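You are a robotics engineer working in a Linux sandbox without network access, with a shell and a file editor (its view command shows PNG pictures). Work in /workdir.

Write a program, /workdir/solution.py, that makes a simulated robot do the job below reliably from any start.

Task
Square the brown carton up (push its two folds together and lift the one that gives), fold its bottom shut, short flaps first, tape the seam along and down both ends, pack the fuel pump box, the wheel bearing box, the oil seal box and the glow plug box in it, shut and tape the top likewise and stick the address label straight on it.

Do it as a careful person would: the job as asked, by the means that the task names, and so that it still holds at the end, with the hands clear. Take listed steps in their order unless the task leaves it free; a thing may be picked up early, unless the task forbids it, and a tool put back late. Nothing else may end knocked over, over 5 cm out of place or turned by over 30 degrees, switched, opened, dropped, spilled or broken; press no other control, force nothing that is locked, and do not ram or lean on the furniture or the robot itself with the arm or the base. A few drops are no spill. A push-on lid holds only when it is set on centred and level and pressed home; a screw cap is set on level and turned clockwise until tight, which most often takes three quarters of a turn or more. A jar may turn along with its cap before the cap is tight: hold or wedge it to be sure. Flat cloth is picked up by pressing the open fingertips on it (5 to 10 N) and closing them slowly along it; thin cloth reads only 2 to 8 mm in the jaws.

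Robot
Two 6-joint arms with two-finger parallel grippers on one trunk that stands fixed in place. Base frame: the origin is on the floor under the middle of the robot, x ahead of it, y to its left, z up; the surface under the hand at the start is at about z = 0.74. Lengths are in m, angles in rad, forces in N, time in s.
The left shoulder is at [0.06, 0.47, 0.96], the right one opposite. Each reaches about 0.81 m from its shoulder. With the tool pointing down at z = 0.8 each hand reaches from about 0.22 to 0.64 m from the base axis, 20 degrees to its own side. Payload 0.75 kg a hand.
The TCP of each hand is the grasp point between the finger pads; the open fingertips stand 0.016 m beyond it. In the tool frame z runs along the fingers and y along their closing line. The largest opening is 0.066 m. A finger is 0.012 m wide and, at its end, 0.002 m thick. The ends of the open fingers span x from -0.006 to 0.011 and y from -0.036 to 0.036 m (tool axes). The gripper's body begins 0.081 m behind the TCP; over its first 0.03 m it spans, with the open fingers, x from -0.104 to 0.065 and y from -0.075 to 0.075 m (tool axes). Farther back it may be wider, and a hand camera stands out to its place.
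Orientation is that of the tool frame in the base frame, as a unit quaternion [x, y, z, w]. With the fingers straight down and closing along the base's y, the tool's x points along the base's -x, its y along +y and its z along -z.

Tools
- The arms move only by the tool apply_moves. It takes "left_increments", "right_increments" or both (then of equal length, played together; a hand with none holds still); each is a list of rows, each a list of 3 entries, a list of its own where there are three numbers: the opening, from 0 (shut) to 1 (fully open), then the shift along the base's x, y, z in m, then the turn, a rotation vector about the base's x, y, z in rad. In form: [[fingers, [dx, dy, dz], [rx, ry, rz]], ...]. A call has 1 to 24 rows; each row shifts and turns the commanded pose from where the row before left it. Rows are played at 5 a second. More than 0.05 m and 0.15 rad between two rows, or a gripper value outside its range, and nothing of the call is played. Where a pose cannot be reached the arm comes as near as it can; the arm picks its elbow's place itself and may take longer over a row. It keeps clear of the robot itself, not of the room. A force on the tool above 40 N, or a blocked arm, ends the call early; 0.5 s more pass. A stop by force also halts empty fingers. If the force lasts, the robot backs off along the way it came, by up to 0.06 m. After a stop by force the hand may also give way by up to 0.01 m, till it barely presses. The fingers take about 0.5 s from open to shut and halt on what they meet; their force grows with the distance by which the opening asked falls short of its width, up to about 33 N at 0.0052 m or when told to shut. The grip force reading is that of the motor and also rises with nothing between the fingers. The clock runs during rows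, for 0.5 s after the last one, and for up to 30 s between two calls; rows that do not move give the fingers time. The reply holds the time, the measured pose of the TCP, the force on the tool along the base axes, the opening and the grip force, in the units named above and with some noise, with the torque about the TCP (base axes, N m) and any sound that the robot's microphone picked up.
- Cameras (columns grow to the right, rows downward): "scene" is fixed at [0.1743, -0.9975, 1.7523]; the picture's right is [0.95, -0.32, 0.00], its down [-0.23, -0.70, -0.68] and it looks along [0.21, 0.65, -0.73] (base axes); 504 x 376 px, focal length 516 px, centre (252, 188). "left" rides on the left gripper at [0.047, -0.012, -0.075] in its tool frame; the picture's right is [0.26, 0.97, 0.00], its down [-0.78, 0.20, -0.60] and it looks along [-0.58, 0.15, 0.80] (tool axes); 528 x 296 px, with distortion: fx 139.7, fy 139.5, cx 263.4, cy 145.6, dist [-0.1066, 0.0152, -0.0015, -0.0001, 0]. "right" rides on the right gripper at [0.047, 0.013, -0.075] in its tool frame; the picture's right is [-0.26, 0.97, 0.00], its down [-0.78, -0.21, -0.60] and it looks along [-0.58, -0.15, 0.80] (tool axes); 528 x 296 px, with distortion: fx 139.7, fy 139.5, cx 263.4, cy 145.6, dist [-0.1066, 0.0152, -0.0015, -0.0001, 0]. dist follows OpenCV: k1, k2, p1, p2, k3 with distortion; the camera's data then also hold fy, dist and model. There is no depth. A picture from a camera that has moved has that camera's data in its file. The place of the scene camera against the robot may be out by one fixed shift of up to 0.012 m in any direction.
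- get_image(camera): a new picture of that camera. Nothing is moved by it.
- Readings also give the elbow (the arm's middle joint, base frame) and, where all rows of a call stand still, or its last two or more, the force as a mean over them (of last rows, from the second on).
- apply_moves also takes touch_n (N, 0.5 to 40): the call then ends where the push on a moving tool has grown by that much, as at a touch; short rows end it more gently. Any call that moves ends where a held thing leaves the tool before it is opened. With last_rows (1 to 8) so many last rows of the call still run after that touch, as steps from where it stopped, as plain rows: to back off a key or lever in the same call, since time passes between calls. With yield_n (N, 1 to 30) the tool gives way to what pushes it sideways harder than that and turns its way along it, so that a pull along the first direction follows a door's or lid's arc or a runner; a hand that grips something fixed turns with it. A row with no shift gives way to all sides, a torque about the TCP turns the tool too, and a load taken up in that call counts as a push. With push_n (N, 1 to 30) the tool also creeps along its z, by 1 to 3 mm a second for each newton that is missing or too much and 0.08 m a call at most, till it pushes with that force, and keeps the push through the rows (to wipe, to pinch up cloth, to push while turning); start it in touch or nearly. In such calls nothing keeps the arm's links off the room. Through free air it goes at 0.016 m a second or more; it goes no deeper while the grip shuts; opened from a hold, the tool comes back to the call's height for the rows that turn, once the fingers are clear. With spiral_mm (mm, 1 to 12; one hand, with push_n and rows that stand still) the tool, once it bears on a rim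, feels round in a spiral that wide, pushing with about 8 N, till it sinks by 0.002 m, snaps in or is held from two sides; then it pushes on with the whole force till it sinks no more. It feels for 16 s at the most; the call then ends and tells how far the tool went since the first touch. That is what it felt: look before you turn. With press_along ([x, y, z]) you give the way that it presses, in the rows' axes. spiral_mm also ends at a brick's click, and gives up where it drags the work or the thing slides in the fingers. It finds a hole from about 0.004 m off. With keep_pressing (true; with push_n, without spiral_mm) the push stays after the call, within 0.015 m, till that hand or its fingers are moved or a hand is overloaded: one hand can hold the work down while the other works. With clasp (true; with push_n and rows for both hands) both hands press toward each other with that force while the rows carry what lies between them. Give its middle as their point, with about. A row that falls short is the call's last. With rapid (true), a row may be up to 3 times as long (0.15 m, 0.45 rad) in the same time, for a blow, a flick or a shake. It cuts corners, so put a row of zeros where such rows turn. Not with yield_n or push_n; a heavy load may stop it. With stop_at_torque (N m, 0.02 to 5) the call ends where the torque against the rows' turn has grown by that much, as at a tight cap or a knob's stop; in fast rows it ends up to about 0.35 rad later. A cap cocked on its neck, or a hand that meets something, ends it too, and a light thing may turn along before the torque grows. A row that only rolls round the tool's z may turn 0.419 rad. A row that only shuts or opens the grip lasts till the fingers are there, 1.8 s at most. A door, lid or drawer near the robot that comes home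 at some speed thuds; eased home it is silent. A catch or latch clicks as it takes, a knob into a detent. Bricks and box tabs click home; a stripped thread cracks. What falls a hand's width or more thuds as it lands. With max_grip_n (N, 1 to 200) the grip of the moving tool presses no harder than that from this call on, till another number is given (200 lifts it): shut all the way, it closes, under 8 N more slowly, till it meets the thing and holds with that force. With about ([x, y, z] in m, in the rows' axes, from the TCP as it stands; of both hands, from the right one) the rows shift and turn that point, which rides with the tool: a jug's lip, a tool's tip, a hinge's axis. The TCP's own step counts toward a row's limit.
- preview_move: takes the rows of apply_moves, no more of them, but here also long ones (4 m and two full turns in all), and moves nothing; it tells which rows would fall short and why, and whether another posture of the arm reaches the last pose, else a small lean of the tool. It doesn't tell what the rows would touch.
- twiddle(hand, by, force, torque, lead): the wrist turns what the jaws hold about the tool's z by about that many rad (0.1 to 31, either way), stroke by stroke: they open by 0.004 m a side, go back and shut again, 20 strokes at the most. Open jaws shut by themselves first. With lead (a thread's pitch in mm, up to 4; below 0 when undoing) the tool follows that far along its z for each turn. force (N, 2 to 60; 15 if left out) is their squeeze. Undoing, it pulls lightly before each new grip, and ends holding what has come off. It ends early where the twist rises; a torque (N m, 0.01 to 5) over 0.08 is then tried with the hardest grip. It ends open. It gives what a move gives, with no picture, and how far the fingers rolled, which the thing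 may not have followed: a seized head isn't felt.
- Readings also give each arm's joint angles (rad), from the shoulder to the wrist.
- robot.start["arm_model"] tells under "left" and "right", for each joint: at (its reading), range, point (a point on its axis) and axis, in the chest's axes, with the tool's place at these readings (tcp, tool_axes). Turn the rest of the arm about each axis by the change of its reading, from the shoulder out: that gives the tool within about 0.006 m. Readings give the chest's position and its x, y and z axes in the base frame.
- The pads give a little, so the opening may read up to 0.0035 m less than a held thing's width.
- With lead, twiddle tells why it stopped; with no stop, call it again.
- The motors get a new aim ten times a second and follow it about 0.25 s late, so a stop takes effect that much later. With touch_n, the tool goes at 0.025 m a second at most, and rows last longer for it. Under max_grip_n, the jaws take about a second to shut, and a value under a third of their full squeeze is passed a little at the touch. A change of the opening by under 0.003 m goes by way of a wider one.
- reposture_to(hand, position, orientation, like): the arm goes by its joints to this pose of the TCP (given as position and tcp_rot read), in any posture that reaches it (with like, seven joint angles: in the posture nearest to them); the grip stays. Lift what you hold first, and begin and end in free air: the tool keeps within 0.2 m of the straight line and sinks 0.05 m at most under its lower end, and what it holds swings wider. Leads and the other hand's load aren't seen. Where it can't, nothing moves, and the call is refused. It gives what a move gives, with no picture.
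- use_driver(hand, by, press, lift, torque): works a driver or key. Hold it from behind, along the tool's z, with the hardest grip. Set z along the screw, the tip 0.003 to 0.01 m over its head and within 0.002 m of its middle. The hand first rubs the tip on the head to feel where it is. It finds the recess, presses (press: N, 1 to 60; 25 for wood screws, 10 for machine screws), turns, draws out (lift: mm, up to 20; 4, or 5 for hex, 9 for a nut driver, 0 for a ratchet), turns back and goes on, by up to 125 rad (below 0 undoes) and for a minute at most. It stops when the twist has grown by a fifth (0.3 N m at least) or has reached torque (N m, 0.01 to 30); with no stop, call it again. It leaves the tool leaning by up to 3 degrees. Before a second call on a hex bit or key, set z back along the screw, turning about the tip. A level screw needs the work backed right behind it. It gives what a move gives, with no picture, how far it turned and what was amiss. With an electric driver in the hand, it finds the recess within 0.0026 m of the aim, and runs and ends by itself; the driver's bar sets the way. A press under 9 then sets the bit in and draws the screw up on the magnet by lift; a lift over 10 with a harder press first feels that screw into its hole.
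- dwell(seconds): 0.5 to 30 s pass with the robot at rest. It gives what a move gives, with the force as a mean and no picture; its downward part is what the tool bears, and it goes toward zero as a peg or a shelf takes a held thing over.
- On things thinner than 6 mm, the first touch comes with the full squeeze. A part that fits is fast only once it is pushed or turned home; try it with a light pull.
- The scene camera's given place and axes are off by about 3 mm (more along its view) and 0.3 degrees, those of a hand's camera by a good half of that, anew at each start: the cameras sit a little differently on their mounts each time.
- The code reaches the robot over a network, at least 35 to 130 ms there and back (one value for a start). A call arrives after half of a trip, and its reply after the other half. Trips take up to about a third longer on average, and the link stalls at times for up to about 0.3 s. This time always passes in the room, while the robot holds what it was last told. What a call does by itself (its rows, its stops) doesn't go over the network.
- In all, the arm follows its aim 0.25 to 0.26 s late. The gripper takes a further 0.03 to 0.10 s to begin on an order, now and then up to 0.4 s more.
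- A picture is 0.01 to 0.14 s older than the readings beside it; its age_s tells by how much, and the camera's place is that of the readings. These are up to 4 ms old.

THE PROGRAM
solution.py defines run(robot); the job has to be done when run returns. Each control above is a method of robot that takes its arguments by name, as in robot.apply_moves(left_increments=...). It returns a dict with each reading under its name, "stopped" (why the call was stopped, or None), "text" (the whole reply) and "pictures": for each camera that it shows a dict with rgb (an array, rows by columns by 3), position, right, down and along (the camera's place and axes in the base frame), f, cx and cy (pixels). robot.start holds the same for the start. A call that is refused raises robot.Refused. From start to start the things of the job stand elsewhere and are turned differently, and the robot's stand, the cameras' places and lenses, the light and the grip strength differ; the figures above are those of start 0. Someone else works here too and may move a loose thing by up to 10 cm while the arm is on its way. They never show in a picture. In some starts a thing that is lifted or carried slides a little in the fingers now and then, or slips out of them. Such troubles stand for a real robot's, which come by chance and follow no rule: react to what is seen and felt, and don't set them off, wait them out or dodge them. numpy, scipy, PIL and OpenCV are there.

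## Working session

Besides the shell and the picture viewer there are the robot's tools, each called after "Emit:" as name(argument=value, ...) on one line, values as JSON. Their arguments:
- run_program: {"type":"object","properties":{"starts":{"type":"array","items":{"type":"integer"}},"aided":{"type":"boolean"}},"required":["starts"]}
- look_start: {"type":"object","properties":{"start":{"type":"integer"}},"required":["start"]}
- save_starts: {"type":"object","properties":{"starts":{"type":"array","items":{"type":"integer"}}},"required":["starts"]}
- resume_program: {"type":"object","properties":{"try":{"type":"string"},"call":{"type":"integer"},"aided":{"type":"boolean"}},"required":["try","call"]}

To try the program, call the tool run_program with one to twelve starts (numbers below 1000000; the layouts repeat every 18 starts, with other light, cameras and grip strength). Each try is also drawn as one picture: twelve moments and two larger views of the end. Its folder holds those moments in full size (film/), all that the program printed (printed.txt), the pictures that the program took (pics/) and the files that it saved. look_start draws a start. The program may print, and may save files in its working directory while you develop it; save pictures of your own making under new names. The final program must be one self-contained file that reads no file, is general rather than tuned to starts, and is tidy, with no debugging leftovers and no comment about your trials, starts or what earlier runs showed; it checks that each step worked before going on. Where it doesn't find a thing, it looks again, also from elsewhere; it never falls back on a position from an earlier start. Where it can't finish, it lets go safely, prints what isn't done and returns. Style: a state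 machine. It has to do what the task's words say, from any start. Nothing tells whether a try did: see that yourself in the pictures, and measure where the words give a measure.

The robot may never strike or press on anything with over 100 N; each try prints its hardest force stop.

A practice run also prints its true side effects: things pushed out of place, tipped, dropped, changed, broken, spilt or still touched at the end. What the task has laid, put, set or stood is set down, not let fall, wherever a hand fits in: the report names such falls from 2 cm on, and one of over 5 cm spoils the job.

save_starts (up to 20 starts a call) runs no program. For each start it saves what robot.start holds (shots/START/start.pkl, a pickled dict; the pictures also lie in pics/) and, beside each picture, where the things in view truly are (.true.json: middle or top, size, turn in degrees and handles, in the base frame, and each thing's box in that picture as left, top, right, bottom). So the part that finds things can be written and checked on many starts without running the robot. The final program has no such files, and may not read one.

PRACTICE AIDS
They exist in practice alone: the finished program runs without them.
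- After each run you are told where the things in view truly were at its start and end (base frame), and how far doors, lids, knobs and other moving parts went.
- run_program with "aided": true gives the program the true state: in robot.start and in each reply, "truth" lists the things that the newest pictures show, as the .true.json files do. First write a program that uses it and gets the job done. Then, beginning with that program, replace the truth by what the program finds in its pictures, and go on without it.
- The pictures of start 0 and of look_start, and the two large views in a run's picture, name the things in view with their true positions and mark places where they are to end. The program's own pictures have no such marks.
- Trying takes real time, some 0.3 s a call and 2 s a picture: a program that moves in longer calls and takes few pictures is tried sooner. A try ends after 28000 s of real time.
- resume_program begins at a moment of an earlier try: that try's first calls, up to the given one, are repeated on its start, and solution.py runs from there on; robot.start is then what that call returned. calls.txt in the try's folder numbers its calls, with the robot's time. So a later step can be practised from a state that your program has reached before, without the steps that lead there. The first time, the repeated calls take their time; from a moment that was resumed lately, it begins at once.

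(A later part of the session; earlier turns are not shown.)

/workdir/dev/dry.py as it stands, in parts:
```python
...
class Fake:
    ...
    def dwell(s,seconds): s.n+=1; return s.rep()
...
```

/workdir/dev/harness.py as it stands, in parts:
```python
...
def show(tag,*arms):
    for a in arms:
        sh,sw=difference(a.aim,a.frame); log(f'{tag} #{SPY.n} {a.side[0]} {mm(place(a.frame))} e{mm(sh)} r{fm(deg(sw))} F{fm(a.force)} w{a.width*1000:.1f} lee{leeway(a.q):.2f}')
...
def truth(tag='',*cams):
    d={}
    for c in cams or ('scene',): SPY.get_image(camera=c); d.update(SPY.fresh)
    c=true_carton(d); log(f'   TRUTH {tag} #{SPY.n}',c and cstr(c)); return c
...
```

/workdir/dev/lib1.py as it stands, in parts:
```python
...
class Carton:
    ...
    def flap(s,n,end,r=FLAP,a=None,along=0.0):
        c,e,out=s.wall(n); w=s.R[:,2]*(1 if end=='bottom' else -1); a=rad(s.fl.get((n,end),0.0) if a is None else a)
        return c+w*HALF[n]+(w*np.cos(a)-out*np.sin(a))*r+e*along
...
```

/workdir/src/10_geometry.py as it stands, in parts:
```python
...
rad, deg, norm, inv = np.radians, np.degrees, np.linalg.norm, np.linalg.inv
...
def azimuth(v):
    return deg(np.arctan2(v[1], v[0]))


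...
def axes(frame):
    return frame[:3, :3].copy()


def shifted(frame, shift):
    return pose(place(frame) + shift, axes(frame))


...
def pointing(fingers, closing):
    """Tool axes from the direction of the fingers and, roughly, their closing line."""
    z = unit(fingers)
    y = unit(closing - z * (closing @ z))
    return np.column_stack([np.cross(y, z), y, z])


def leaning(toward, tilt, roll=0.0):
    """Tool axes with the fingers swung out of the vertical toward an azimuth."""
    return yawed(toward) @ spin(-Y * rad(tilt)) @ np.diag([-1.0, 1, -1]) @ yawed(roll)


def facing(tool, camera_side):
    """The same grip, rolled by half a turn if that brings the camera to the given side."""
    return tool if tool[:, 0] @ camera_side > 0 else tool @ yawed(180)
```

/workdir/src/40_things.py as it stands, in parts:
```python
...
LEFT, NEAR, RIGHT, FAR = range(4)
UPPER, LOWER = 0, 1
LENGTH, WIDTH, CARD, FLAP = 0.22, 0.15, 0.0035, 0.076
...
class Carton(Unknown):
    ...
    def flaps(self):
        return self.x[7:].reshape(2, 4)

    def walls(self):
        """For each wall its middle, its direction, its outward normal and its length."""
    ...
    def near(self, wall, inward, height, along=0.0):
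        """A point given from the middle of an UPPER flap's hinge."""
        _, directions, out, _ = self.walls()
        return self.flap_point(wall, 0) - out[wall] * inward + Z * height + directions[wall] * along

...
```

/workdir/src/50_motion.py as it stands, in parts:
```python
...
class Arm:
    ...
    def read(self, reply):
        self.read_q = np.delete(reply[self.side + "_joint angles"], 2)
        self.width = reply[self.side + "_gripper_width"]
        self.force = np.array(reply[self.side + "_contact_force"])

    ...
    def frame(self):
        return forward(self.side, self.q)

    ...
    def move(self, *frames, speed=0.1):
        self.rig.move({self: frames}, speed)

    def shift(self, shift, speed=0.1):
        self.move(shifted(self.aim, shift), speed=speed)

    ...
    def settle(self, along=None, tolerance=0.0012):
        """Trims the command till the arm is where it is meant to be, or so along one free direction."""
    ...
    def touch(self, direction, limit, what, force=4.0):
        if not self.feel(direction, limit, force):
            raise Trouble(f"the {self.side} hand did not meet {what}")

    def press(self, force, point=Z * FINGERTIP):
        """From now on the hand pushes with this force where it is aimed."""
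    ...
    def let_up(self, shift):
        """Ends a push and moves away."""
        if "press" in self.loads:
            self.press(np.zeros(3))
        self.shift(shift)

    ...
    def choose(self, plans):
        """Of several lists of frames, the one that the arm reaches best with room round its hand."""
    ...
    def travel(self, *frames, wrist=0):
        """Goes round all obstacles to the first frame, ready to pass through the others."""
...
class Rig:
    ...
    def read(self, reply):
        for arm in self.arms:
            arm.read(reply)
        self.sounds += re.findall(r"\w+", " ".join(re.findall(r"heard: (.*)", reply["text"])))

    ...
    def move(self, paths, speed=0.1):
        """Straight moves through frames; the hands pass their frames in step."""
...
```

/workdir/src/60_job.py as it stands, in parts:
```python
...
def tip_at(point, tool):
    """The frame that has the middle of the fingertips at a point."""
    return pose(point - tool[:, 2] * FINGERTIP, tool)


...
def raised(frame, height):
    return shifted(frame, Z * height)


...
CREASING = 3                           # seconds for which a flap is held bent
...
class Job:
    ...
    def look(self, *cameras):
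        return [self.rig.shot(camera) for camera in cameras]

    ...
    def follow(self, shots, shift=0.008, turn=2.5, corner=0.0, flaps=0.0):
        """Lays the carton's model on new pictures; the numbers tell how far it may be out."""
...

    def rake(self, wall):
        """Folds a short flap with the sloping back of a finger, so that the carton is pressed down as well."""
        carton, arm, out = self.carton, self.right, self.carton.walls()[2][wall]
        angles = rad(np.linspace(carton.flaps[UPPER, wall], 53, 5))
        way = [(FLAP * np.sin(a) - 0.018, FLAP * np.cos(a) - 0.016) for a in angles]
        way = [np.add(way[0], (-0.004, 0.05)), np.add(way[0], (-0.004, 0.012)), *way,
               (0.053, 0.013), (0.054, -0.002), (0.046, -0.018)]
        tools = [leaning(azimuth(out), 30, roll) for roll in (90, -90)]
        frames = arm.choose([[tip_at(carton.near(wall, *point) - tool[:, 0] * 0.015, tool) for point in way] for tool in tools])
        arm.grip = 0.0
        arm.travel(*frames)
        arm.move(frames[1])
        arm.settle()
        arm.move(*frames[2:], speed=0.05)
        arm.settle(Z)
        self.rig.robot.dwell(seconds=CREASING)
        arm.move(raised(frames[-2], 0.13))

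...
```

```bash
cd /workdir; ls dev; cat dev/mk2.sh; cat dev/x3.py; cat dev/shown.sh; cat dev/harness*.py 2>/dev/null; cat dev/ana.py; cat dev/tile.py
```

```text
ana.py
cam.py
dry.py
dry2.py
e1.py
e2.py
e3.py
e4.py
e5.py
e6.py
e7.py
e8.py
f1.py
f2.py
f3.py
g1.py
g2.py
g3.py
g4.py
g5.py
g6.py
g7.py
harness.py
kin.py
last.sh
layouts.py
lib0.py
lib1.py
mk.sh
mk2.sh
off.py
offl.py
pnp.py
s1.py
s2.py
s3.py
show.sh
shown.sh
tile.py
vis0.py
world.pkl
x1.py
x2.py
x3.py
#!/bin/bash
# mk2.sh exp.py [try call]
cd /workdir; cat src/[0-9]*.py dev/harness.py dev/$1 > solution.py; python3 -m py_compile solution.py
if [ -n "$2" ]; then echo "$2 $3" > dev/resume.txt; else rm -f dev/resume.txt; fi
def run(robot): steps(robot,verbose=('fold_long','shut'))
#!/bin/bash
# logs of all starts of the last run call
cd /workdir/runs; n=$(ls | tail -1 | cut -d_ -f1)
for d in ${n}_*; do echo "##### $d"; grep -E "${3:-.}" $d/log.txt | cut -c1-${2:-170} | tail -n ${1:-60}; tail -n 3 $d/printed.txt | cut -c1-200; done
# ======== DEV HARNESS ========
import pickle, os, builtins, time, traceback, json, sys
_LOG=open('log.txt','w')
def log(*a): builtins.print(*a,file=_LOG,flush=True)
def fm(v,d=0): return '('+','.join(f'{x:.{d}f}' for x in v)+')'
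def mm(v): return fm(np.asarray(v)*1000)
class Spy:
    def __init__(s,robot,n=0):
        s.r=robot; s.n=n; s.start=robot.start; s.Refused=robot.Refused; s.last=robot.start; s.truth={}; s.rig=None; s.calls=[]; s.verbose=False; s.deep=0; s.tc=None; s.seen={}
        s.note(robot.start)
    def note(s,r):
        s.fresh={t['name']:t for t in r.get('truth',[]) or []}; s.truth.update(s.fresh)
    def __getattr__(s,name):
        if name not in('apply_moves','get_image','reposture_to','dwell','preview_move'): raise AttributeError(name)
        f=getattr(s.r,name)
        def call(**k):
            try: r=f(**k)
            except s.Refused as e: log('   REFUSED',name,str(e)[:200]); raise
            s.n+=1
            if name=='get_image':
                s.note(r); c=k['camera']
                pickle.dump((c,r['pictures'][c],r.get('truth'),{a:v for a,v in s.last.items() if a not in('pictures','truth')}),open(f'p{s.n:04d}.pkl','wb'))
            else:
                s.last=r
                for l in r['text'].split('\n'):
                    if not re.match(r"(time_s|left_|right_|chest |(left|right) joints allow|heard: rip)",l): log(f'      NOTE #{s.n}',l[:220])
                if s.rig:
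                    for a in s.rig.arms:
                        if name=='reposture_to' and k['hand']==a.side or a.side+'_increments' in k:
                            s.calls.append((s.n,name,a.side,a.command,a.trend.copy(),a.trim.copy(),a.aim_q-a.offsets.x,dict(a.loads),np.delete(r[a.side+'_joint angles'],2),r[a.side+'_contact_force'],r[a.side+'_torque'],r['time_s']))
            return r
        return call
def show(tag,*arms):
    for a in arms:
        sh,sw=difference(a.aim,a.frame); log(f'{tag} #{SPY.n} {a.side[0]} {mm(place(a.frame))} e{mm(sh)} r{fm(deg(sw))} F{fm(a.force)} w{a.width*1000:.1f} lee{leeway(a.q):.2f}')
class _P(pickle.Pickler):
    def persistent_id(s,o):
        if isinstance(o,Spy): return 'SPY'
        if isinstance(o,type) and globals().get(o.__name__) is o: return o.__name__
class _U(pickle.Unpickler):
    def persistent_load(s,n): return globals()[n]
WALLS=('front','right','back','left')
def terr(t):
    n={'tape gun':'red tape gun'}.get(t.name,t.name); d=SPY.truth.get(n)
    if isinstance(t,FlatCarton):
        if 'brown carton back wall' not in SPY.truth or 'brown carton left wall' not in SPY.truth: return '?'
        a,b=[np.array(SPY.truth[f'brown carton {n} wall']['centre']) for n in('left','back')]; u=unit((b-a)*FLAT); x=vec(*(a+u*0.11)[:2],azimuth(u))
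    elif d is None: return '?'
    else: x=vec(*d['centre'][:2],d['yaw'])
    return '(%.0f,%.0f,%.0f)'%(*(t.x-x)[:2]*1000,wrap((t.x-x)[2],t.symmetry))
def true_carton(things,guess=None):
    """true carton in its own numbering: UPPER = bottom flaps"""
    from scipy.optimize import least_squares
    c=Carton(np.eye(4),SPY.__dict__.get('th',2.0)); c.hanging=False; c.x[7:]=SPY.__dict__.get('fl',0); parts=[]
    for n,t in things.items():
        w=n.split()
        if n=='brown carton' and 'centre' in t: parts.append((0,None,t))
        elif n.startswith('brown carton') and 'now' in t:
            k=WALLS.index(w[2])
            if w[3]=='wall': parts.append((k,None,t)); c.x[6]=180-t['now'] if k==2 else t['now']
            else: e=int(w[3]=='top'); parts.append((k,e,t)); c.flaps[e,k]=t['now']
    SPY.th,SPY.fl=c.x[6],c.x[7:].copy()
    if len(parts)<3: return None
    def res(x):
        c.put(pose(x[:3],spin(x[3:]))); m=c.walls()[0]
        return np.concatenate([(m[k] if e is None else c.flap_point(k,FLAP/2,end=e))-t['centre'] for k,e,t in parts])
    best=min((least_squares(res,np.r_[parts[0][2]['centre'],r]) for r in (vec(1.2,-1.2,-1.2),vec(0,0,2.5),vec(1.5,2.6,0))),key=lambda r:r.cost); res(best.x); c.n=len(parts)
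    return c
def cstr(c):
    f=c.frame(); return f"o{mm(place(f))} az{azimuth(f[:3,0]):.0f} w{fm(f[:3,2],2)} th{c.x[6]:.0f} U{fm(c.flaps[0])} L{fm(c.flaps[1])}"
def truth(tag='',*cams):
    d={}
    for c in cams or ('scene',): SPY.get_image(camera=c); d.update(SPY.fresh)
    c=true_carton(d); log(f'   TRUTH {tag} #{SPY.n}',c and cstr(c)); return c
def mark(job,state):
    with open(f'job_{SPY.n}.pkl','wb') as f: _P(f).dump((job,state,SPY.truth))
    log(f"=== {state} at call {SPY.n} t={SPY.last['time_s']:.0f} cpu={time.process_time()-T0:.0f}")
    pickle.dump(SPY.calls,open('calls.pkl','wb'))
def begin(robot):
    global SPY,T0
    T0=time.process_time(); SPY=Spy(robot)
    if os.path.exists('/workdir/dev/resume.txt'):
        t,n=open('/workdir/dev/resume.txt').read().split(); SPY.n=int(n)
        job,state,SPY.truth=_U(open(f'/workdir/runs/{t}/job_{n}.pkl','rb')).load()
    else:
        pickle.dump(robot.start,open('start.pkl','wb')); job,state=Job(SPY),'survey'
    SPY.rig=job.rig; return job,state
def report(job):
    log('  ',' '.join(f"{t.name[:4]} {getattr(t,'quality',0):.2f}{terr(t)}" for t in job.things)); log('  ',*[fm(deg(a.offsets.x),1) for a in job.rig.arms])

def cerr(job):
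    """tracker against truth"""
    c=job.carton; t=true_carton(SPY.seen)
    if t is None: return 'no truth'
    if getattr(job,'flipped',False):
        t.put(t.frame()@pose(axes=spin(X*np.pi))); t.x[6]=180-t.x[6]; t.x[7:]=t.flaps[::-1][:,[2,1,0,3]].ravel().copy()
    if t.frame()[:3,0]@c.frame()[:3,0]<0: t.put(t.frame()@pose(axes=spin(Z*np.pi))); t.x[7:]=t.flaps[:,[2,3,0,1]].ravel().copy()
    sh,sw=difference(t.frame(),c.frame()); SPY.tc=t
    return f"{cstr(t)} | q{getattr(c,'quality',0):.2f} e{mm(sh)} r{fm(deg(sw))} th{c.x[6]-t.x[6]:+.0f} U{fm(c.flaps[0]-t.flaps[0])}"
def instrument():
    look,follow,again=Job.look,Job.follow,Job.find_again
    def look2(s,*cams):
        out=[]
        for c in cams: out+=look(s,c); SPY.seen.update(SPY.fresh)
        SPY.shots=out; return out
    def follow2(s,*a,**k):
        c=s.carton; prior=(c.frame(),c.x[6:].copy()); r=follow(s,*a,**k); log(f'  follow #{SPY.n}',cerr(s))
        t=getattr(SPY,'tc',None); SPY.seen={}
        with open(f'f{SPY.n:04d}.pkl','wb') as f: _P(f).dump((prior,a,k,t and (t.frame(),t.x[6:].copy()),[(x.rgb,) for x in []],[(a.offsets.x,) for a in s.rig.arms],{n:m.x for n,m in s.rig.mounts.items()}))
        return r
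    def again2(s,t,*a,**k):
        d=again(s,t,*a,**k); SPY.seen={}; log(f'  again #{SPY.n} {t.name} moved {d*1000:.0f} q{t.quality:.2f} at{mm(t.x[:2])}{t.x[2]:.0f} err{terr(t)}'); return d
    Job.look,Job.follow,Job.find_again=look2,follow2,again2
    def wrapm(name):
        f=getattr(Arm,name)
        def g(s,*a,**k):
            top=not getattr(SPY,'deep',0); SPY.deep=getattr(SPY,'deep',0)+1
            try: r=f(s,*a,**k)
            finally: SPY.deep-=1
            if top and SPY.verbose: show(f'    {name}:{sys._getframe(1).f_lineno-Job.__init__.__code__.co_firstlineno}',s)
            return r
        setattr(Arm,name,g)
    for n in ('move','shift','fingers','settle','feel','touch','press','travel','let_up','release'): wrapm(n)
def steps(robot,stop=(),verbose=(),skip=None):
    job,state=begin(robot); instrument(); state=skip or state
    try:
        while hasattr(job,state) and state not in stop:
            SPY.verbose=state in verbose; nx=getattr(job,state)()
            if state=='survey': SPY.seen={}; report(job); log('   edge',job.edge)
            state=nx; mark(job,state)
    except Trouble as e:
        log('TROUBLE',state,e); show('',*job.rig.arms); truth('trouble','scene','left','right')
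    if job.rig.sounds: log('sounds',set(job.rig.sounds))
    return job
import sys
import glob,pickle,os
src=''.join(open(f).read() for f in sorted(glob.glob('/workdir/src/[0-9]*.py')))
h=open('/workdir/dev/harness.py').read().replace("_LOG=open('log.txt','w')","_LOG=sys.stdout")
exec(src+h)
class U(_U):
    def persistent_load(s,n): return None if n=='SPY' else globals()[n]
def loadjob(run,n): return U(open(f'/workdir/runs/{run}/job_{n}.pkl','rb')).load()[0]
def lastjob(run,n): return loadjob(run,max(k for k in (int(os.path.basename(f)[4:-4]) for f in glob.glob(f'/workdir/runs/{run}/job_*.pkl')) if k<=n))
def shot_of(job,run,n):
    c,pic,tr,rd=pickle.load(open(f'/workdir/runs/{run}/p{n:04d}.pkl','rb')); rd=dict(rd); rd['text']=''; job.rig.read(rd); return job.rig.shot(c,pic)
def draw(shot,things,name,sc=2,others=()):
    ev=Evidence(things,[shot],[],5,others); im=cv2.resize(shot.rgb[...,::-1],None,fx=sc,fy=sc,interpolation=cv2.INTER_CUBIC)
    for u,s in zip(ev.pixels,ev.support() if len(ev.edge) else []): cv2.circle(im,tuple(np.round((u+0.5)*sc-0.5).astype(int)),1,(0,255,0) if s>0.5 else (255,0,255),-1)
    cv2.imwrite(name,im)
def truecarton(run,n):
    f=pickle.load(open(f'/workdir/runs/{run}/f{n:04d}.pkl','rb'))
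    t=Carton(np.eye(4),0); t.x[6:]=f[3][1]; t.hanging=False; t.put(f[3][0]); return t
#!/usr/bin/env python3
import sys,cv2,numpy as np,os
# tile.py out cols scale files...
out,cols,sc=sys.argv[1],int(sys.argv[2]),float(sys.argv[3])
ims=[]
for f in sys.argv[4:]:
    crop=None
    if '@' in f: f,c=f.split('@'); crop=list(map(int,c.split(',')))
    im=cv2.imread(f)
    if crop: im=im[crop[1]:crop[3],crop[0]:crop[2]]
    im=cv2.resize(im,None,fx=sc,fy=sc,interpolation=cv2.INTER_CUBIC if sc>1 else cv2.INTER_AREA)
    cv2.putText(im,os.path.basename(f)[:-4],(3,14),0,0.5,(0,255,255),1)
    ims.append(im)
h=max(i.shape[0] for i in ims); w=max(i.shape[1] for i in ims)
rows=(len(ims)+cols-1)//cols
g=np.zeros((rows*h,cols*w,3),np.uint8)
for k,im in enumerate(ims): g[k//cols*h:k//cols*h+im.shape[0],k%cols*w:k%cols*w+im.shape[1]]=im
cv2.imwrite('/workdir/v/'+out+'.png',g)
```

View /workdir/start0/pics/000_scene.png

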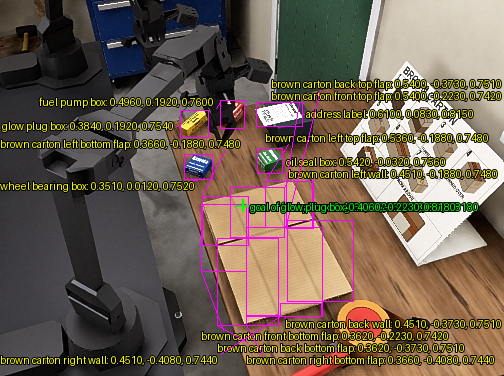

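```bash
cd /workdir; ls runs | tr '\n' ' '; grep -E "===|follow" runs/062_start4/log.txt | cut -c1-220; grep -E "===|follow" runs/062_start9/log.txt | cut -c1-220; ls runs/062_start4 | head -80 | tr '\n' ' '
```

```text
002_start1 003_start1 004_start1 005_start1 006_start1 007_start1 008_start0 009_start16 010_start16 011_start16 012_start16 013_start16 014_start16 015_start16 016_start16 017_start1 018_start1 019_start1 020_start1 021_start1 022_start1 023_start1 024_start1 025_start1 026_start1 027_start1 028_start1 029_start1 030_start1 031_start1 032_start1 033_start1 034_start1 035_start1 036_start1 037_start1 038_start1 039_start1 040_start1 041_start1 042_start1 043_start1 044_start1 045_start1 046_start1 047_start1 048_start1 049_start1 050_start1 050_start14 050_start4 051_start1 052_start1 053_start0 054_start4 055_start4 056_start4 057_start4 058_start12 058_start4 059_start12 059_start4 060_start1 060_start12 060_start4 060_start9 061_start12 061_start4 061_start9 062_start12 062_start4 062_start9 === lay_out at call 31 t=50 cpu=16
=== take_flap at call 31 t=50 cpu=17
=== lift at call 63 t=107 cpu=18
=== square_up at call 66 t=119 cpu=18
  follow #77 o(412,-201,956) az-133 w(-0.48,0.44,0.76) th6 U(-0,-0,-4,1) L(0,0,-0,-0) | q0.53 e(-1,-1,-2) r(1,-0,-0) th+1 U(0,0,1,-1)
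  follow #93 o(470,-215,951) az-136 w(-0.47,0.52,0.71) th88 U(-1,-0,-4,1) L(0,0,-0,-0) | q0.55 e(-2,-0,-2) r(0,-1,0) th+0 U(1,0,-2,-1)
=== stand_up at call 97 t=162 cpu=19
  follow #101 o(403,-230,952) az151 w(0.03,0.04,1.00) th88 U(-1,-0,-6,1) L(1,0,-0,-0) | q0.53 e(-3,-0,-1) r(0,-0,0) th+0 U(1,0,-1,-1)
  follow #105 o(409,-225,882) az150 w(0.02,0.02,1.00) th88 U(-1,-0,-6,1) L(1,0,-0,-0) | q0.52 e(-3,-1,-1) r(-0,0,0) th+0 U(1,0,-1,-1)
  follow #114 o(413,-222,866) az151 w(-0.00,-0.00,1.00) th88 U(-1,-0,-6,1) L(1,0,-1,-0) | q0.50 e(-4,-2,0) r(-0,0,1) th-0 U(1,0,1,-1)
=== fold_short at call 114 t=177 cpu=21
  follow #124 o(407,-220,866) az151 w(0.00,-0.00,1.00) th87 U(-1,-0,-6,66) L(0,0,0,-0) | q0.57 e(-3,-2,0) r(-0,-0,-0) th-0 U(1,2,0,-1)
  follow #139 o(404,-218,866) az152 w(0.00,-0.00,1.00) th88 U(-1,66,-6,66) L(0,0,0,-0) | q0.58 e(-3,-1,0) r(-0,-0,0) th-0 U(1,1,1,-1)
=== fold_long at call 139 t=219 cpu=22
  follow #162 o(382,-261,866) az164 w(-0.00,0.00,1.00) th88 U(1,66,-6,66) L(-1,0,2,-0) | q0.27 e(18,51,0) r(0,0,-14) th+1 U(90,22,-0,24)
=== shut at call 162 t=252 cpu=22
  follow #176 o(388,-270,866) az176 w(0.00,0.00,1.00) th88 U(1,66,-2,66) L(-1,0,1,-0) | q0.28 e(12,68,0) r(0,-0,-24) th+3 U(88,24,92,25)
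=== take_gun at call 176 t=273 cpu=23
=== lay_out at call 31 t=45 cpu=16
=== take_flap at call 45 t=75 cpu=19
=== lift at call 80 t=119 cpu=20
=== square_up at call 85 t=134 cpu=20
  follow #96 o(410,-202,965) az-134 w(-0.52,0.48,0.71) th6 U(0,-0,-5,0) L(1,1,-1,-1) | q0.45 e(-0,0,1) r(0,-0,0) th+1 U(-0,0,0,0)
  follow #109 o(465,-209,962) az-135 w(-0.52,0.51,0.69) th89 U(-1,-0,-7,0) L(1,1,-1,-1) | q0.55 e(2,4,-0) r(0,-0,1) th-0 U(1,0,-1,0)
=== stand_up at call 113 t=175 cpu=22
  follow #117 o(364,-205,949) az150 w(0.03,0.03,1.00) th88 U(-1,-0,-8,0) L(1,1,-1,-1) | q0.53 e(2,3,1) r(-0,-0,0) th+1 U(1,0,-2,0)
  follow #121 o(371,-208,880) az151 w(0.00,0.01,1.00) th88 U(-1,-0,-9,0) L(1,1,-1,-1) | q0.52 e(1,2,1) r(-0,0,0) th+0 U(1,0,-0,0)
  follow #128 o(371,-204,866) az151 w(-0.00,-0.00,1.00) th88 U(-1,-0,-8,0) L(1,1,-1,-1) | q0.50 e(2,0,0) r(-0,0,0) th+0 U(1,0,1,0)
=== fold_short at call 128 t=186 cpu=23
  follow #139 o(365,-201,866) az151 w(-0.00,0.00,1.00) th87 U(-1,-0,-8,64) L(1,1,-0,-1) | q0.55 e(2,0,0) r(0,0,0) th+0 U(1,-1,0,0)
  follow #152 o(368,-201,866) az151 w(0.00,0.00,1.00) th88 U(-1,66,-8,64) L(1,1,0,-1) | q0.58 e(2,0,0) r(0,-0,1) th+0 U(-0,2,0,-0)
=== fold_long at call 152 t=230 cpu=24
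  follow #178 o(346,-246,866) az162 w(0.00,0.00,1.00) th88 U(3,66,-8,72) L(-1,1,2,-1) | q0.27 e(20,47,0) r(0,-0,-11) th-1 U(87,24,-1,18)
=== shut at call 178 t=271 cpu=25
  follow #191 o(348,-266,866) az175 w(0.00,-0.00,1.00) th89 U(3,66,1,64) L(-1,1,2,-1) | q0.24 e(21,65,0) r(-0,-0,-24) th-2 U(86,24,88,26)
=== take_gun at call 191 t=291 cpu=26
calls.pkl calls.txt f0077.pkl f0093.pkl f0101.pkl f0105.pkl f0114.pkl f0124.pkl f0139.pkl f0162.pkl f0176.pkl film film.png job_114.pkl job_139.pkl job_162.pkl job_176.pkl job_31.pkl job_63.pkl job_66.pkl job_97.pkl log.txt p0003.pkl p0005.pkl p0008.pkl p0010.pkl p0012.pkl p0014.pkl p0016.pkl p0020.pkl p0022.pkl p0024.pkl p0026.pkl p0029.pkl p0031.pkl p0036.pkl p0037.pkl p0038.pkl p0067.pkl p0068.pkl p0073.pkl p0075.pkl p0077.pkl p0091.pkl p0092.pkl p0093.pkl p0099.pkl p0100.pkl p0101.pkl p0103.pkl p0104.pkl p0105.pkl p0112.pkl p0113.pkl p0114.pkl p0123.pkl p0124.pkl p0138.pkl p0139.pkl p0160.pkl p0161.pkl p0162.pkl p0174.pkl p0175.pkl p0176.pkl pics printed.txt solution.py start.pkl 
```

```bash
cd /workdir; python3 - <<'E'
s=open('src/60_job.py').read()
i=s.index("    def rake(self, wall):")
s=s[:i]+'''    def rake(self, wall, along, *rest):
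        """Folds a flap with the sloping back of a finger, which presses the carton down as well."""
        carton, arm, out = self.carton, self.right, self.carton.walls()[2][wall]
        angles = rad(np.linspace(carton.flaps[UPPER, wall], 53, 5))
        way = [(FLAP * np.sin(a) - 0.018, FLAP * np.cos(a) - 0.016) for a in angles]
        way = [np.add(way[0], (-0.004, 0.05)), np.add(way[0], (-0.004, 0.012)), *way, (0.053, 0.013), *rest]
        tools = [leaning(azimuth(out), 30, roll) for roll in (90, -90)]
        frames = arm.choose([[tip_at(carton.near(wall, *point, along) - tool[:, 0] * 0.015, tool) for point in way]
                             for tool in tools])
        arm.grip = 0.0
        arm.travel(*frames)
        arm.move(frames[1])
        arm.settle()
        arm.move(*frames[2:], speed=0.05)
        arm.settle(Z)

    def fold_short(self):
        for wall in (FAR, NEAR):
            self.rake(wall, 0, (0.054, -0.002), (0.046, -0.018))
            self.rig.robot.dwell(seconds=CREASING)
            self.right.shift(Z * 0.146 - self.carton.walls()[2][wall] * 0.008)
            self.carton.flaps[UPPER, wall] = 66
            self.follow(self.look("right", "scene"), corner=1.5, flaps=np.eye(4)[wall] * 7 + 1)
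        return "fold_long"

    def left_tip(self, inward, height, along, toward, tilt):
        """The frame for the left hand's shut fingertips over the LEFT flap, one above the other."""
        tool = leaning(azimuth(self.carton.frame()[:3, 1]) + toward, tilt, 90)
        return tip_at(self.carton.near(LEFT, inward, height, along), facing(tool, X))

    def fold_long(self):
        """The right hand holds both short flaps down from between them while the left one folds a long flap."""
        carton, left, right = self.carton, self.left, self.right
        course, across, _ = axes(carton.frame()).T
        tool = facing(pointing(course * 0.49 - Z, course), -across)
        hold = tip_at(carton.near(LEFT, 0.116, -0.0215, 0.0265), tool)
        arc = [self.left_tip(*way) for way in ((-0.015, 0.095, 0.065, 20, 88), (0.005, 0.081, 0.065, 20, 88),
                                               (0.022, 0.076, 0.065, 20, 88), (0.046, 0.063, 0.065, 25, 85),
                                               (0.058, 0.044, 0.065, 30, 75), (0.06, 0.022, 0.065, 35, 65),
                                               (0.058, 0.008, 0.065, 40, 58))]
        left.grip, right.grip = 0.0, 1.0
        right.travel(raised(hold, 0.13), hold)
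        left.travel(*arc)
        right.move(raised(hold, 0.045))
        right.settle()
        right.move(hold, speed=0.04)
        right.settle(Z)
        truth('held','scene','left','right')
        left.settle()
        left.move(*arc[1:5], speed=0.04)
        truth('half','scene','left','right')
        right.move(raised(shifted(hold, across * 0.01), 0.14))
        left.move(*arc[5:], speed=0.05)
        left.touch(-Z, 0.02, "the long flap")
        left.press(-Z * 8)
        carton.flaps[UPPER] = 90, 90, carton.flaps[UPPER, RIGHT], 90
        self.follow(self.look("right", "left", "scene"), corner=1.5, flaps=2)
        return "shut"

    def shut(self):
        """The right hand folds the other long flap; then a finger of the left one lies across the seam."""
        carton, left, right = self.carton, self.left, self.right
        self.rake(RIGHT, 0.04, (0.054, 0.008))
        right.touch(-Z, 0.02, "the long flap")
        right.press(-Z * 5)
        truth('raked','scene','left','right')
        left.let_up(Z * 0.006)
        left.shift(carton.frame()[:3, 1] * 0.028, speed=0.05)
        left.touch(-Z, 0.02, "the seam")
        left.press(-Z * 12)
        right.let_up(Z * 0.12)
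        carton.flaps[UPPER] = 90
        self.follow(self.look("right", "left", "scene"), corner=1.5, flaps=2)
        return "take_gun"
'''
open('src/60_job.py','w').write(s)
E
dev/mk2.sh x3.py 062_start4 139
```

```text
(no output)
```

Emit:
resume_program(try="062_start4", call=139, aided=true)

```text
start 4: the program ran to its end; ended at 260 s after 35 calls; force stops 0; side effects: sp carton front bottom is still touched; picture: runs/063_start4/film.png
truly, at the start (base frame, m): brown carton middle [0.475, -0.177, 0.742], turned -90.0 degrees; fuel pump box middle [0.499, 0.108, 0.76], turned -65.0 degrees; brown carton inside top [0.43, -0.177, 0.818], turned -90.0 degrees; wheel bearing box middle [0.361, -0.005, 0.752], turned 19.0 degrees; oil seal box middle [0.504, -0.023, 0.756], turned 6.0 degrees; glow plug box middle [0.37, 0.138, 0.754], turned -94.0 degrees; address label middle [0.61, 0.083, 0.815], turned -90.0 degrees; brown carton left bottom flap middle [0.39, -0.142, 0.748], turned to 0.0 degrees (shut 90.0, open 0.0); brown carton front bottom flap middle [0.386, -0.177, 0.742], turned to 0.0 degrees (shut 90.0, open 0.0); brown carton back bottom flap middle [0.386, -0.327, 0.751], turned to 0.0 degrees (shut 90.0, open 0.0); brown carton left wall middle [0.475, -0.142, 0.748], turned to 2.0 degrees (shut 90.0, open 0.0); brown carton back wall middle [0.475, -0.327, 0.751], turned to 178.0 degrees (shut 90.0, open 0.0); brown carton left top flap middle [0.56, -0.142, 0.748], turned to 0.0 degrees (shut 90.0, open 0.0); brown carton front top flap middle [0.564, -0.177, 0.742], turned to 0.0 degrees (shut 90.0, open 0.0); brown carton back top flap middle [0.564, -0.327, 0.751], turned to 0.0 degrees (shut 90.0, open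 0.0)
truly, at the end (base frame, m): brown carton middle [0.458, -0.13, 0.866], turned 152.0 degrees; fuel pump box middle [0.499, 0.108, 0.76], turned -65.0 degrees; brown carton inside top [0.422, -0.197, 0.911], turned 152.0 degrees; wheel bearing box middle [0.361, -0.005, 0.752], turned 19.0 degrees; address label middle [0.61, 0.083, 0.815], turned -90.0 degrees; brown carton right bottom flap middle [0.354, -0.162, 0.913], turned to 90.0 degrees (shut 90.0, open 0.0); brown carton right wall middle [0.321, -0.143, 0.866], turned to 87.4 degrees (shut 90.0, open 0.0); brown carton front bottom flap middle [0.44, -0.163, 0.917], turned to 90.3 degrees (shut 90.0, open 0.0); brown carton back bottom flap middle [0.378, -0.265, 0.955], turned to -5.5 degrees (shut 90.0, open 0.0); brown carton back wall middle [0.38, -0.262, 0.866], turned to 92.6 degrees (shut 90.0, open 0.0); brown carton left bottom flap middle [0.485, -0.229, 0.913], turned to 90.0 degrees (shut 90.0, open 0.0); brown carton front top flap middle [0.458, -0.131, 0.778], turned to 2.0 degrees (shut 90.0, open 0.0); brown carton back top flap middle [0.38, -0.261, 0.778], turned to 0.5 degrees (shut 90.0, open 0.0); brown carton left wall middle [0.517, -0.249, 0.866], turned to 87.4 degrees (shut 90.0, open 0.0); label feeder middle [0.636, 0.083, 0.777], turned -90.0 degrees
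truly, parts that move: brown carton left bottom flap turns from 90 (shut) to 0 (open) degrees: 0 at the start, 0 to 115.4 on the way, 90 at the end; brown carton front bottom flap turns from 90 (shut) to 0 (open) degrees: 0 at the start, -3 to 90.3 on the way, 90.3 at the end; brown carton back bottom flap turns from 90 (shut) to 0 (open) degrees: 0 at the start, -17.7 to 0 on the way, -5.5 at the end; brown carton left wall turns from 90 (shut) to 0 (open) degrees: 2 at the start, 2 to 135 on the way, 87.4 at the end; brown carton back wall turns from 90 (shut) to 0 (open) degrees: 178 at the start, 45 to 178 on the way, 92.6 at the end; brown carton left top flap turns from 90 (shut) to 0 (open) degrees: 0 at the start, -0.2 to 0 on the way, -0.2 at the end; brown carton front top flap turns from 90 (shut) to 0 (open) degrees: 0 at the start, -0.5 to 10.7 on the way, 2 at the end; brown carton back top flap turns from 90 (shut) to 0 (open) degrees: 0 at the start, -1.4 to 2.1 on the way, 0.5 at the end
```

```bash
cd /workdir; dev/shown.sh 60 200
```

```text
##### 063_start4
    travel:285 #141 r (368,-247,1039) e(0,-1,-1) r(0,-0,0) F(3,2,1) w66.0 lee0.42
    travel:286 #144 l (390,-94,1015) e(-1,-0,2) r(-0,0,0) F(-4,2,1) w0.0 lee0.52
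    move:287 #145 r (370,-246,953) e(2,0,-2) r(0,-0,0) F(-0,0,1) w66.0 lee0.63
    settle:288 #149 r (370,-246,957) e(1,0,2) r(0,-0,-0) F(-2,-1,-0) w66.0 lee0.62
    move:289 #150 r (368,-245,913) e(0,1,3) r(0,-0,-0) F(-1,2,4) w65.6 lee0.67
    settle:290 #151 r (368,-245,910) e(0,1,-0) r(0,-0,-0) F(0,1,4) w66.0 lee0.67
   TRUTH held #154 o(408,-222,866) az153 w(0.00,-0.00,1.00) th88 U(-1,97,-6,96) L(0,0,0,-0)
    settle:292 #158 l (390,-94,1010) e(-1,-1,-3) r(0,0,0) F(3,-3,-1) w0.0 lee0.51
    move:293 #159 l (363,-156,985) e(9,2,20) r(-2,-1,1) F(-0,5,4) w0.0 lee0.50
   TRUTH half #162 o(408,-223,866) az153 w(-0.00,-0.00,1.00) th87 U(34,98,-6,96) L(-0,0,1,-0)
    move:295 #163 r (364,-252,1053) e(0,3,4) r(0,-1,0) F(-1,1,-2) w66.0 lee0.40
    move:296 #164 l (360,-162,955) e(8,-1,22) r(-2,-1,1) F(-2,1,6) w0.0 lee0.33
TROUBLE fold_long the left hand did not meet the long flap
 #171 l (357,-161,924) e(5,-1,12) r(-1,-1,1) F(-1,3,8) w0.0 lee0.30
 #171 r (365,-252,1056) e(1,3,6) r(0,-1,0) F(-0,1,-1) w66.0 lee0.40
   TRUTH trouble #174 o(419,-196,866) az152 w(0.00,-0.00,1.00) th87 U(90,90,-6,90) L(2,0,0,-0)
```

```bash
cd /workdir; ls runs/063_start4/pics; p=runs/063_start4/pics; python3 dev/tile.py a 3 1.0 $(ls $p/*.png | tail -9)
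```

```text
166_scene.json
166_scene.png
180_scene.json
180_scene.png
181_left.json
181_left.png
182_right.json
182_right.png
188_scene.json
188_scene.png
189_left.json
189_left.png
190_right.json
190_right.png
200_scene.json
200_scene.png
201_left.json
201_left.png
202_right.json
202_right.png
```

View /workdir/v/a.png

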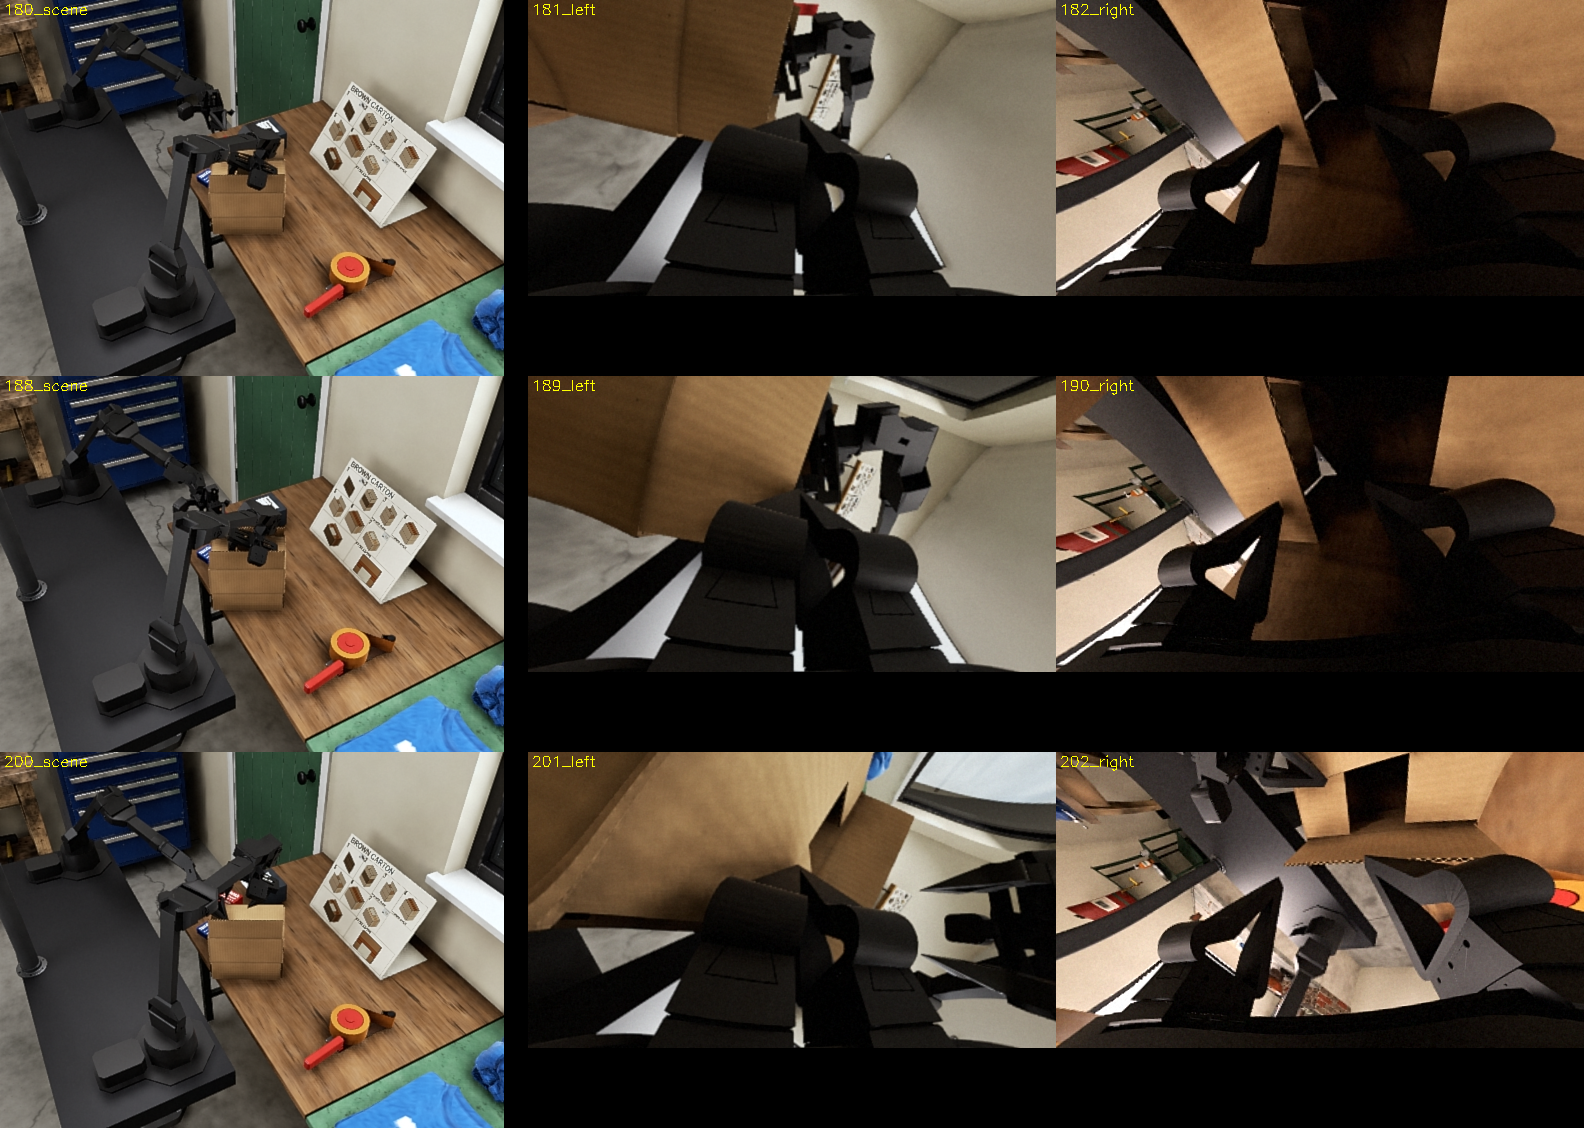

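```bash
cd /workdir; python3 - <<'E'
s=open('src/60_job.py').read()
s=s.replace('''        tool = facing(pointing(course * 0.49 - Z, course), -across)
        hold = tip_at(carton.near(LEFT, 0.116, -0.0215, 0.0265), tool)
''','''        tool = facing(pointing(course * 0.49 - across * 0.06 - Z, course), across)
        hold = tip_at(carton.near(LEFT, 0.08, -0.017, 0.0265), tool)
''')
s=s.replace("(0.046, 0.063, 0.065, 25, 85),","(0.04, 0.067, 0.065, 25, 85),").replace("(0.058, 0.044, 0.065, 30, 75), (0.06, 0.022, 0.065, 35, 65)","(0.053, 0.051, 0.065, 30, 78), (0.064, 0.026, 0.065, 35, 65)").replace("(0.058, 0.008, 0.065, 40, 58))","(0.067, 0.006, 0.065, 40, 58))")
s=s.replace('''        left.move(*arc[1:5], speed=0.04)
        truth('half','scene','left','right')
        right.move(raised(shifted(hold, across * 0.01), 0.14))
        left.move(*arc[5:], speed=0.05)
''','''        for f in arc[1:5]:
            left.move(f, speed=0.04); truth('half','right'); show('   ',right)
        truth('half','scene','left','right')
        right.move(raised(hold, 0.14))
        truth('gone','right'); show('   ',left)
        for f in arc[5:]:
            left.move(f, speed=0.05); truth('on','right')
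''')
s=s.replace("left.shift(carton.frame()[:3, 1] * 0.028, speed=0.05)","left.shift(carton.frame()[:3, 1] * 0.019, speed=0.05)")
open('src/60_job.py','w').write(s)
E
dev/mk2.sh x3.py 062_start4 139
```

```text
(no output)
```

Emit:
resume_program(try="062_start4", call=139, aided=true)

```text
start 4: the program ran to its end; ended at 284 s after 69 calls; force stops 0; side effects: sp carton front bottom is still touched; picture: runs/064_start4/film.png
truly, at the start (base frame, m): brown carton middle [0.475, -0.177, 0.742], turned -90.0 degrees; fuel pump box middle [0.499, 0.108, 0.76], turned -65.0 degrees; brown carton inside top [0.43, -0.177, 0.818], turned -90.0 degrees; wheel bearing box middle [0.361, -0.005, 0.752], turned 19.0 degrees; oil seal box middle [0.504, -0.023, 0.756], turned 6.0 degrees; glow plug box middle [0.37, 0.138, 0.754], turned -94.0 degrees; address label middle [0.61, 0.083, 0.815], turned -90.0 degrees; brown carton left bottom flap middle [0.39, -0.142, 0.748], turned to 0.0 degrees (shut 90.0, open 0.0); brown carton front bottom flap middle [0.386, -0.177, 0.742], turned to 0.0 degrees (shut 90.0, open 0.0); brown carton back bottom flap middle [0.386, -0.327, 0.751], turned to 0.0 degrees (shut 90.0, open 0.0); brown carton left wall middle [0.475, -0.142, 0.748], turned to 2.0 degrees (shut 90.0, open 0.0); brown carton back wall middle [0.475, -0.327, 0.751], turned to 178.0 degrees (shut 90.0, open 0.0); brown carton left top flap middle [0.56, -0.142, 0.748], turned to 0.0 degrees (shut 90.0, open 0.0); brown carton front top flap middle [0.564, -0.177, 0.742], turned to 0.0 degrees (shut 90.0, open 0.0); brown carton back top flap middle [0.564, -0.327, 0.751], turned to 0.0 degrees (shut 90.0, open 0.0)
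truly, at the end (base frame, m): brown carton middle [0.427, -0.14, 0.866], turned 159.0 degrees; fuel pump box middle [0.499, 0.108, 0.76], turned -65.0 degrees; brown carton inside top [0.4, -0.212, 0.911], turned 159.0 degrees; wheel bearing box middle [0.361, -0.005, 0.752], turned 19.0 degrees; oil seal box middle [0.504, -0.023, 0.756], turned 6.0 degrees; address label middle [0.61, 0.083, 0.815], turned -90.0 degrees; brown carton right bottom flap middle [0.327, -0.186, 0.913], turned to 90.0 degrees (shut 90.0, open 0.0); brown carton right wall middle [0.292, -0.171, 0.866], turned to 87.4 degrees (shut 90.0, open 0.0); brown carton front bottom flap middle [0.414, -0.176, 0.917], turned to 90.3 degrees (shut 90.0, open 0.0); brown carton back bottom flap middle [0.375, -0.257, 0.945], turned to 42.4 degrees (shut 90.0, open 0.0); brown carton back wall middle [0.366, -0.281, 0.866], turned to 92.6 degrees (shut 90.0, open 0.0); brown carton left bottom flap middle [0.466, -0.236, 0.913], turned to 90.0 degrees (shut 90.0, open 0.0); brown carton back top flap middle [0.366, -0.281, 0.778], turned to -0.2 degrees (shut 90.0, open 0.0); brown carton front top flap middle [0.427, -0.141, 0.778], turned to 0.7 degrees (shut 90.0, open 0.0); brown carton left wall middle [0.501, -0.251, 0.866], turned to 87.4 degrees (shut 90.0, open 0.0); red tape gun middle [0.514, -0.593, 0.769], turned 10.0 degrees
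truly, parts that move: brown carton left bottom flap turns from 90 (shut) to 0 (open) degrees: 0 at the start, 0 to 91.5 on the way, 90 at the end; brown carton front bottom flap turns from 90 (shut) to 0 (open) degrees: 0 at the start, -1.3 to 90.3 on the way, 90.3 at the end; brown carton back bottom flap turns from 90 (shut) to 0 (open) degrees: 0 at the start, -5.5 to 74.3 on the way, 42.4 at the end; brown carton left wall turns from 90 (shut) to 0 (open) degrees: 2 at the start, 2 to 87.5 on the way, 87.4 at the end; brown carton back wall turns from 90 (shut) to 0 (open) degrees: 178 at the start, 92.5 to 178 on the way, 92.6 at the end; brown carton left top flap turns from 90 (shut) to 0 (open) degrees: 0 at the start, -0.2 to 0 on the way, -0.2 at the end; brown carton front top flap turns from 90 (shut) to 0 (open) degrees: 0 at the start, -8.6 to 2.5 on the way, 0.7 at the end; brown carton back top flap turns from 90 (shut) to 0 (open) degrees: 0 at the start, -1.6 to 11.1 on the way, -0.2 at the end
```

```bash
cd /workdir; dev/shown.sh 60 200
```

```text
##### 064_start4
    travel:285 #140 r (384,-215,1042) e(-1,0,-3) r(-0,0,-0) F(3,2,1) w66.0 lee0.44
    travel:286 #143 l (391,-94,1012) e(-1,-1,-1) r(0,0,-0) F(-3,3,1) w0.0 lee0.51
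    move:287 #144 r (385,-215,957) e(0,0,-2) r(-0,0,0) F(-0,0,1) w66.0 lee0.68
    settle:288 #147 r (384,-215,960) e(-0,-0,0) r(-0,0,-0) F(2,1,-1) w66.0 lee0.68
    move:289 #148 r (384,-212,919) e(-0,3,5) r(1,0,-0) F(-2,1,4) w65.6 lee0.79
    settle:290 #149 r (384,-212,915) e(-0,3,1) r(1,0,-0) F(-1,2,4) w65.4 lee0.80
   TRUTH held #152 o(409,-221,866) az152 w(0.00,0.00,1.00) th88 U(-1,91,-6,90) L(0,0,0,0)
    settle:292 #156 l (390,-94,1015) e(-1,-1,3) r(-1,-0,-0) F(2,-2,-1) w0.0 lee0.51
    move:294 #157 l (386,-109,1002) e(4,1,4) r(-0,-0,1) F(-2,3,0) w0.0 lee0.48
   TRUTH half #158 o(409,-221,866) az152 w(0.00,-0.00,1.00) th88 U(-1,92,-6,91) L(0,0,0,0)
    #158 r (384,-212,914) e(-1,3,-0) r(1,0,-0) F(0,1,3) w65.6 lee0.81
    move:294 #159 l (379,-123,1000) e(5,2,7) r(-1,-0,1) F(-2,6,3) w0.0 lee0.45
   TRUTH half #160 o(409,-221,866) az152 w(0.00,-0.00,1.00) th87 U(3,92,-6,91) L(0,0,0,0)
    #160 r (384,-212,914) e(-1,3,-0) r(1,0,-0) F(0,0,4) w65.6 lee0.81
    move:294 #161 l (375,-134,997) e(11,7,12) r(-1,0,1) F(2,3,3) w0.0 lee0.49
   TRUTH half #162 o(408,-221,866) az152 w(0.00,-0.00,1.00) th87 U(12,92,-6,91) L(-0,0,1,0)
    #162 r (384,-213,914) e(-0,2,-0) r(1,0,-0) F(-2,-1,4) w65.6 lee0.81
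    move:294 #163 l (369,-146,994) e(12,7,22) r(-2,-1,1) F(-0,2,6) w0.0 lee0.52
   TRUTH half #164 o(408,-222,866) az152 w(-0.00,-0.00,1.00) th87 U(22,92,-6,92) L(-0,0,1,0)
    #164 r (384,-213,914) e(-1,2,-0) r(1,0,-0) F(-1,-1,5) w65.6 lee0.80
   TRUTH half #167 o(408,-222,866) az152 w(-0.00,0.00,1.00) th87 U(22,92,-6,92) L(-0,0,1,0)
    move:296 #168 r (386,-214,1056) e(2,1,2) r(1,-0,-0) F(-1,1,-2) w66.0 lee0.40
   TRUTH gone #169 o(408,-223,866) az152 w(-0.00,0.00,1.00) th87 U(22,76,-6,88) L(-1,0,2,0)
    #169 l (368,-147,995) e(12,7,24) r(-2,-1,1) F(1,2,4) w0.0 lee0.52
    move:299 #170 l (361,-165,992) e(11,-1,42) r(-4,-1,1) F(-1,5,14) w0.0 lee0.38
   TRUTH on #171 o(402,-238,866) az153 w(-0.00,-0.01,1.00) th87 U(23,76,-6,88) L(-6,0,2,0)
    move:299 #172 l (359,-173,990) e(11,-4,59) r(-6,-3,1) F(-4,9,18) w0.0 lee0.32
   TRUTH on #173 o(400,-242,865) az153 w(-0.00,-0.01,1.00) th87 U(25,77,-6,88) L(-9,0,2,0)
    touch:300 #174 l (358,-173,990) e(10,-5,61) r(-6,-3,1) F(-1,6,18) w0.0 lee0.31
    press:301 #175 l (357,-174,987) e(9,-6,59) r(-6,-3,1) F(-0,2,25) w0.0 lee0.31
  follow #178 o(401,-240,865) az153 w(-0.00,-0.01,1.00) th87 U(29,79,-6,88) L(-7,0,2,0) | q0.45 e(-4,-4,1) r(-0,0,1) th-0 U(61,6,0,0)
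=== shut at call 178 t=253 cpu=1
    travel:254 #179 r (399,-355,1039) e(-0,-1,-1) r(0,0,0) F(4,0,1) w0.0 lee0.27
    move:255 #180 r (399,-354,1001) e(-0,-0,-2) r(0,0,0) F(0,-1,1) w0.0 lee0.39
    settle:256 #183 r (399,-354,1003) e(0,0,0) r(-0,0,0) F(-2,-1,-1) w0.0 lee0.38
    move:257 #184 r (441,-280,948) e(5,0,10) r(0,-1,0) F(-0,-2,8) w0.0 lee0.39
    settle:258 #188 r (441,-280,940) e(5,-0,1) r(0,-2,-0) F(2,-0,22) w0.0 lee0.42
    touch:310 #189 r (441,-281,940) e(5,-1,5) r(0,-2,0) F(1,1,27) w0.0 lee0.42
    press:311 #190 r (441,-280,941) e(5,-0,5) r(0,-2,0) F(2,0,31) w0.0 lee0.43
   TRUTH raked #193 o(412,-199,866) az150 w(0.00,0.00,1.00) th87 U(90,90,68,90) L(2,0,-1,-0)
    let_up:313 #195 l (351,-166,931) e(3,2,-3) r(0,-0,0) F(4,-3,0) w0.0 lee0.34
    shift:314 #196 l (343,-181,932) e(4,5,-3) r(1,0,0) F(-6,13,0) w0.0 lee0.37
    touch:315 #202 l (336,-186,924) e(-3,-1,7) r(-1,0,-0) F(-5,9,7) w0.0 lee0.32
    press:316 #203 l (336,-186,923) e(-3,-1,6) r(-1,-0,-0) F(-4,11,18) w0.0 lee0.32
    let_up:317 #205 r (440,-278,1039) e(3,2,-17) r(-1,-0,0) F(-5,-2,-1) w0.0 lee0.08
  follow #208 o(397,-211,866) az159 w(-0.00,0.00,1.00) th87 U(90,90,42,90) L(1,0,-0,-0) | q0.30 e(-19,-39,0) r(0,0,-0) th-0 U(-2,-0,47,0)
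=== take_gun at call 208 t=284 cpu=2
```

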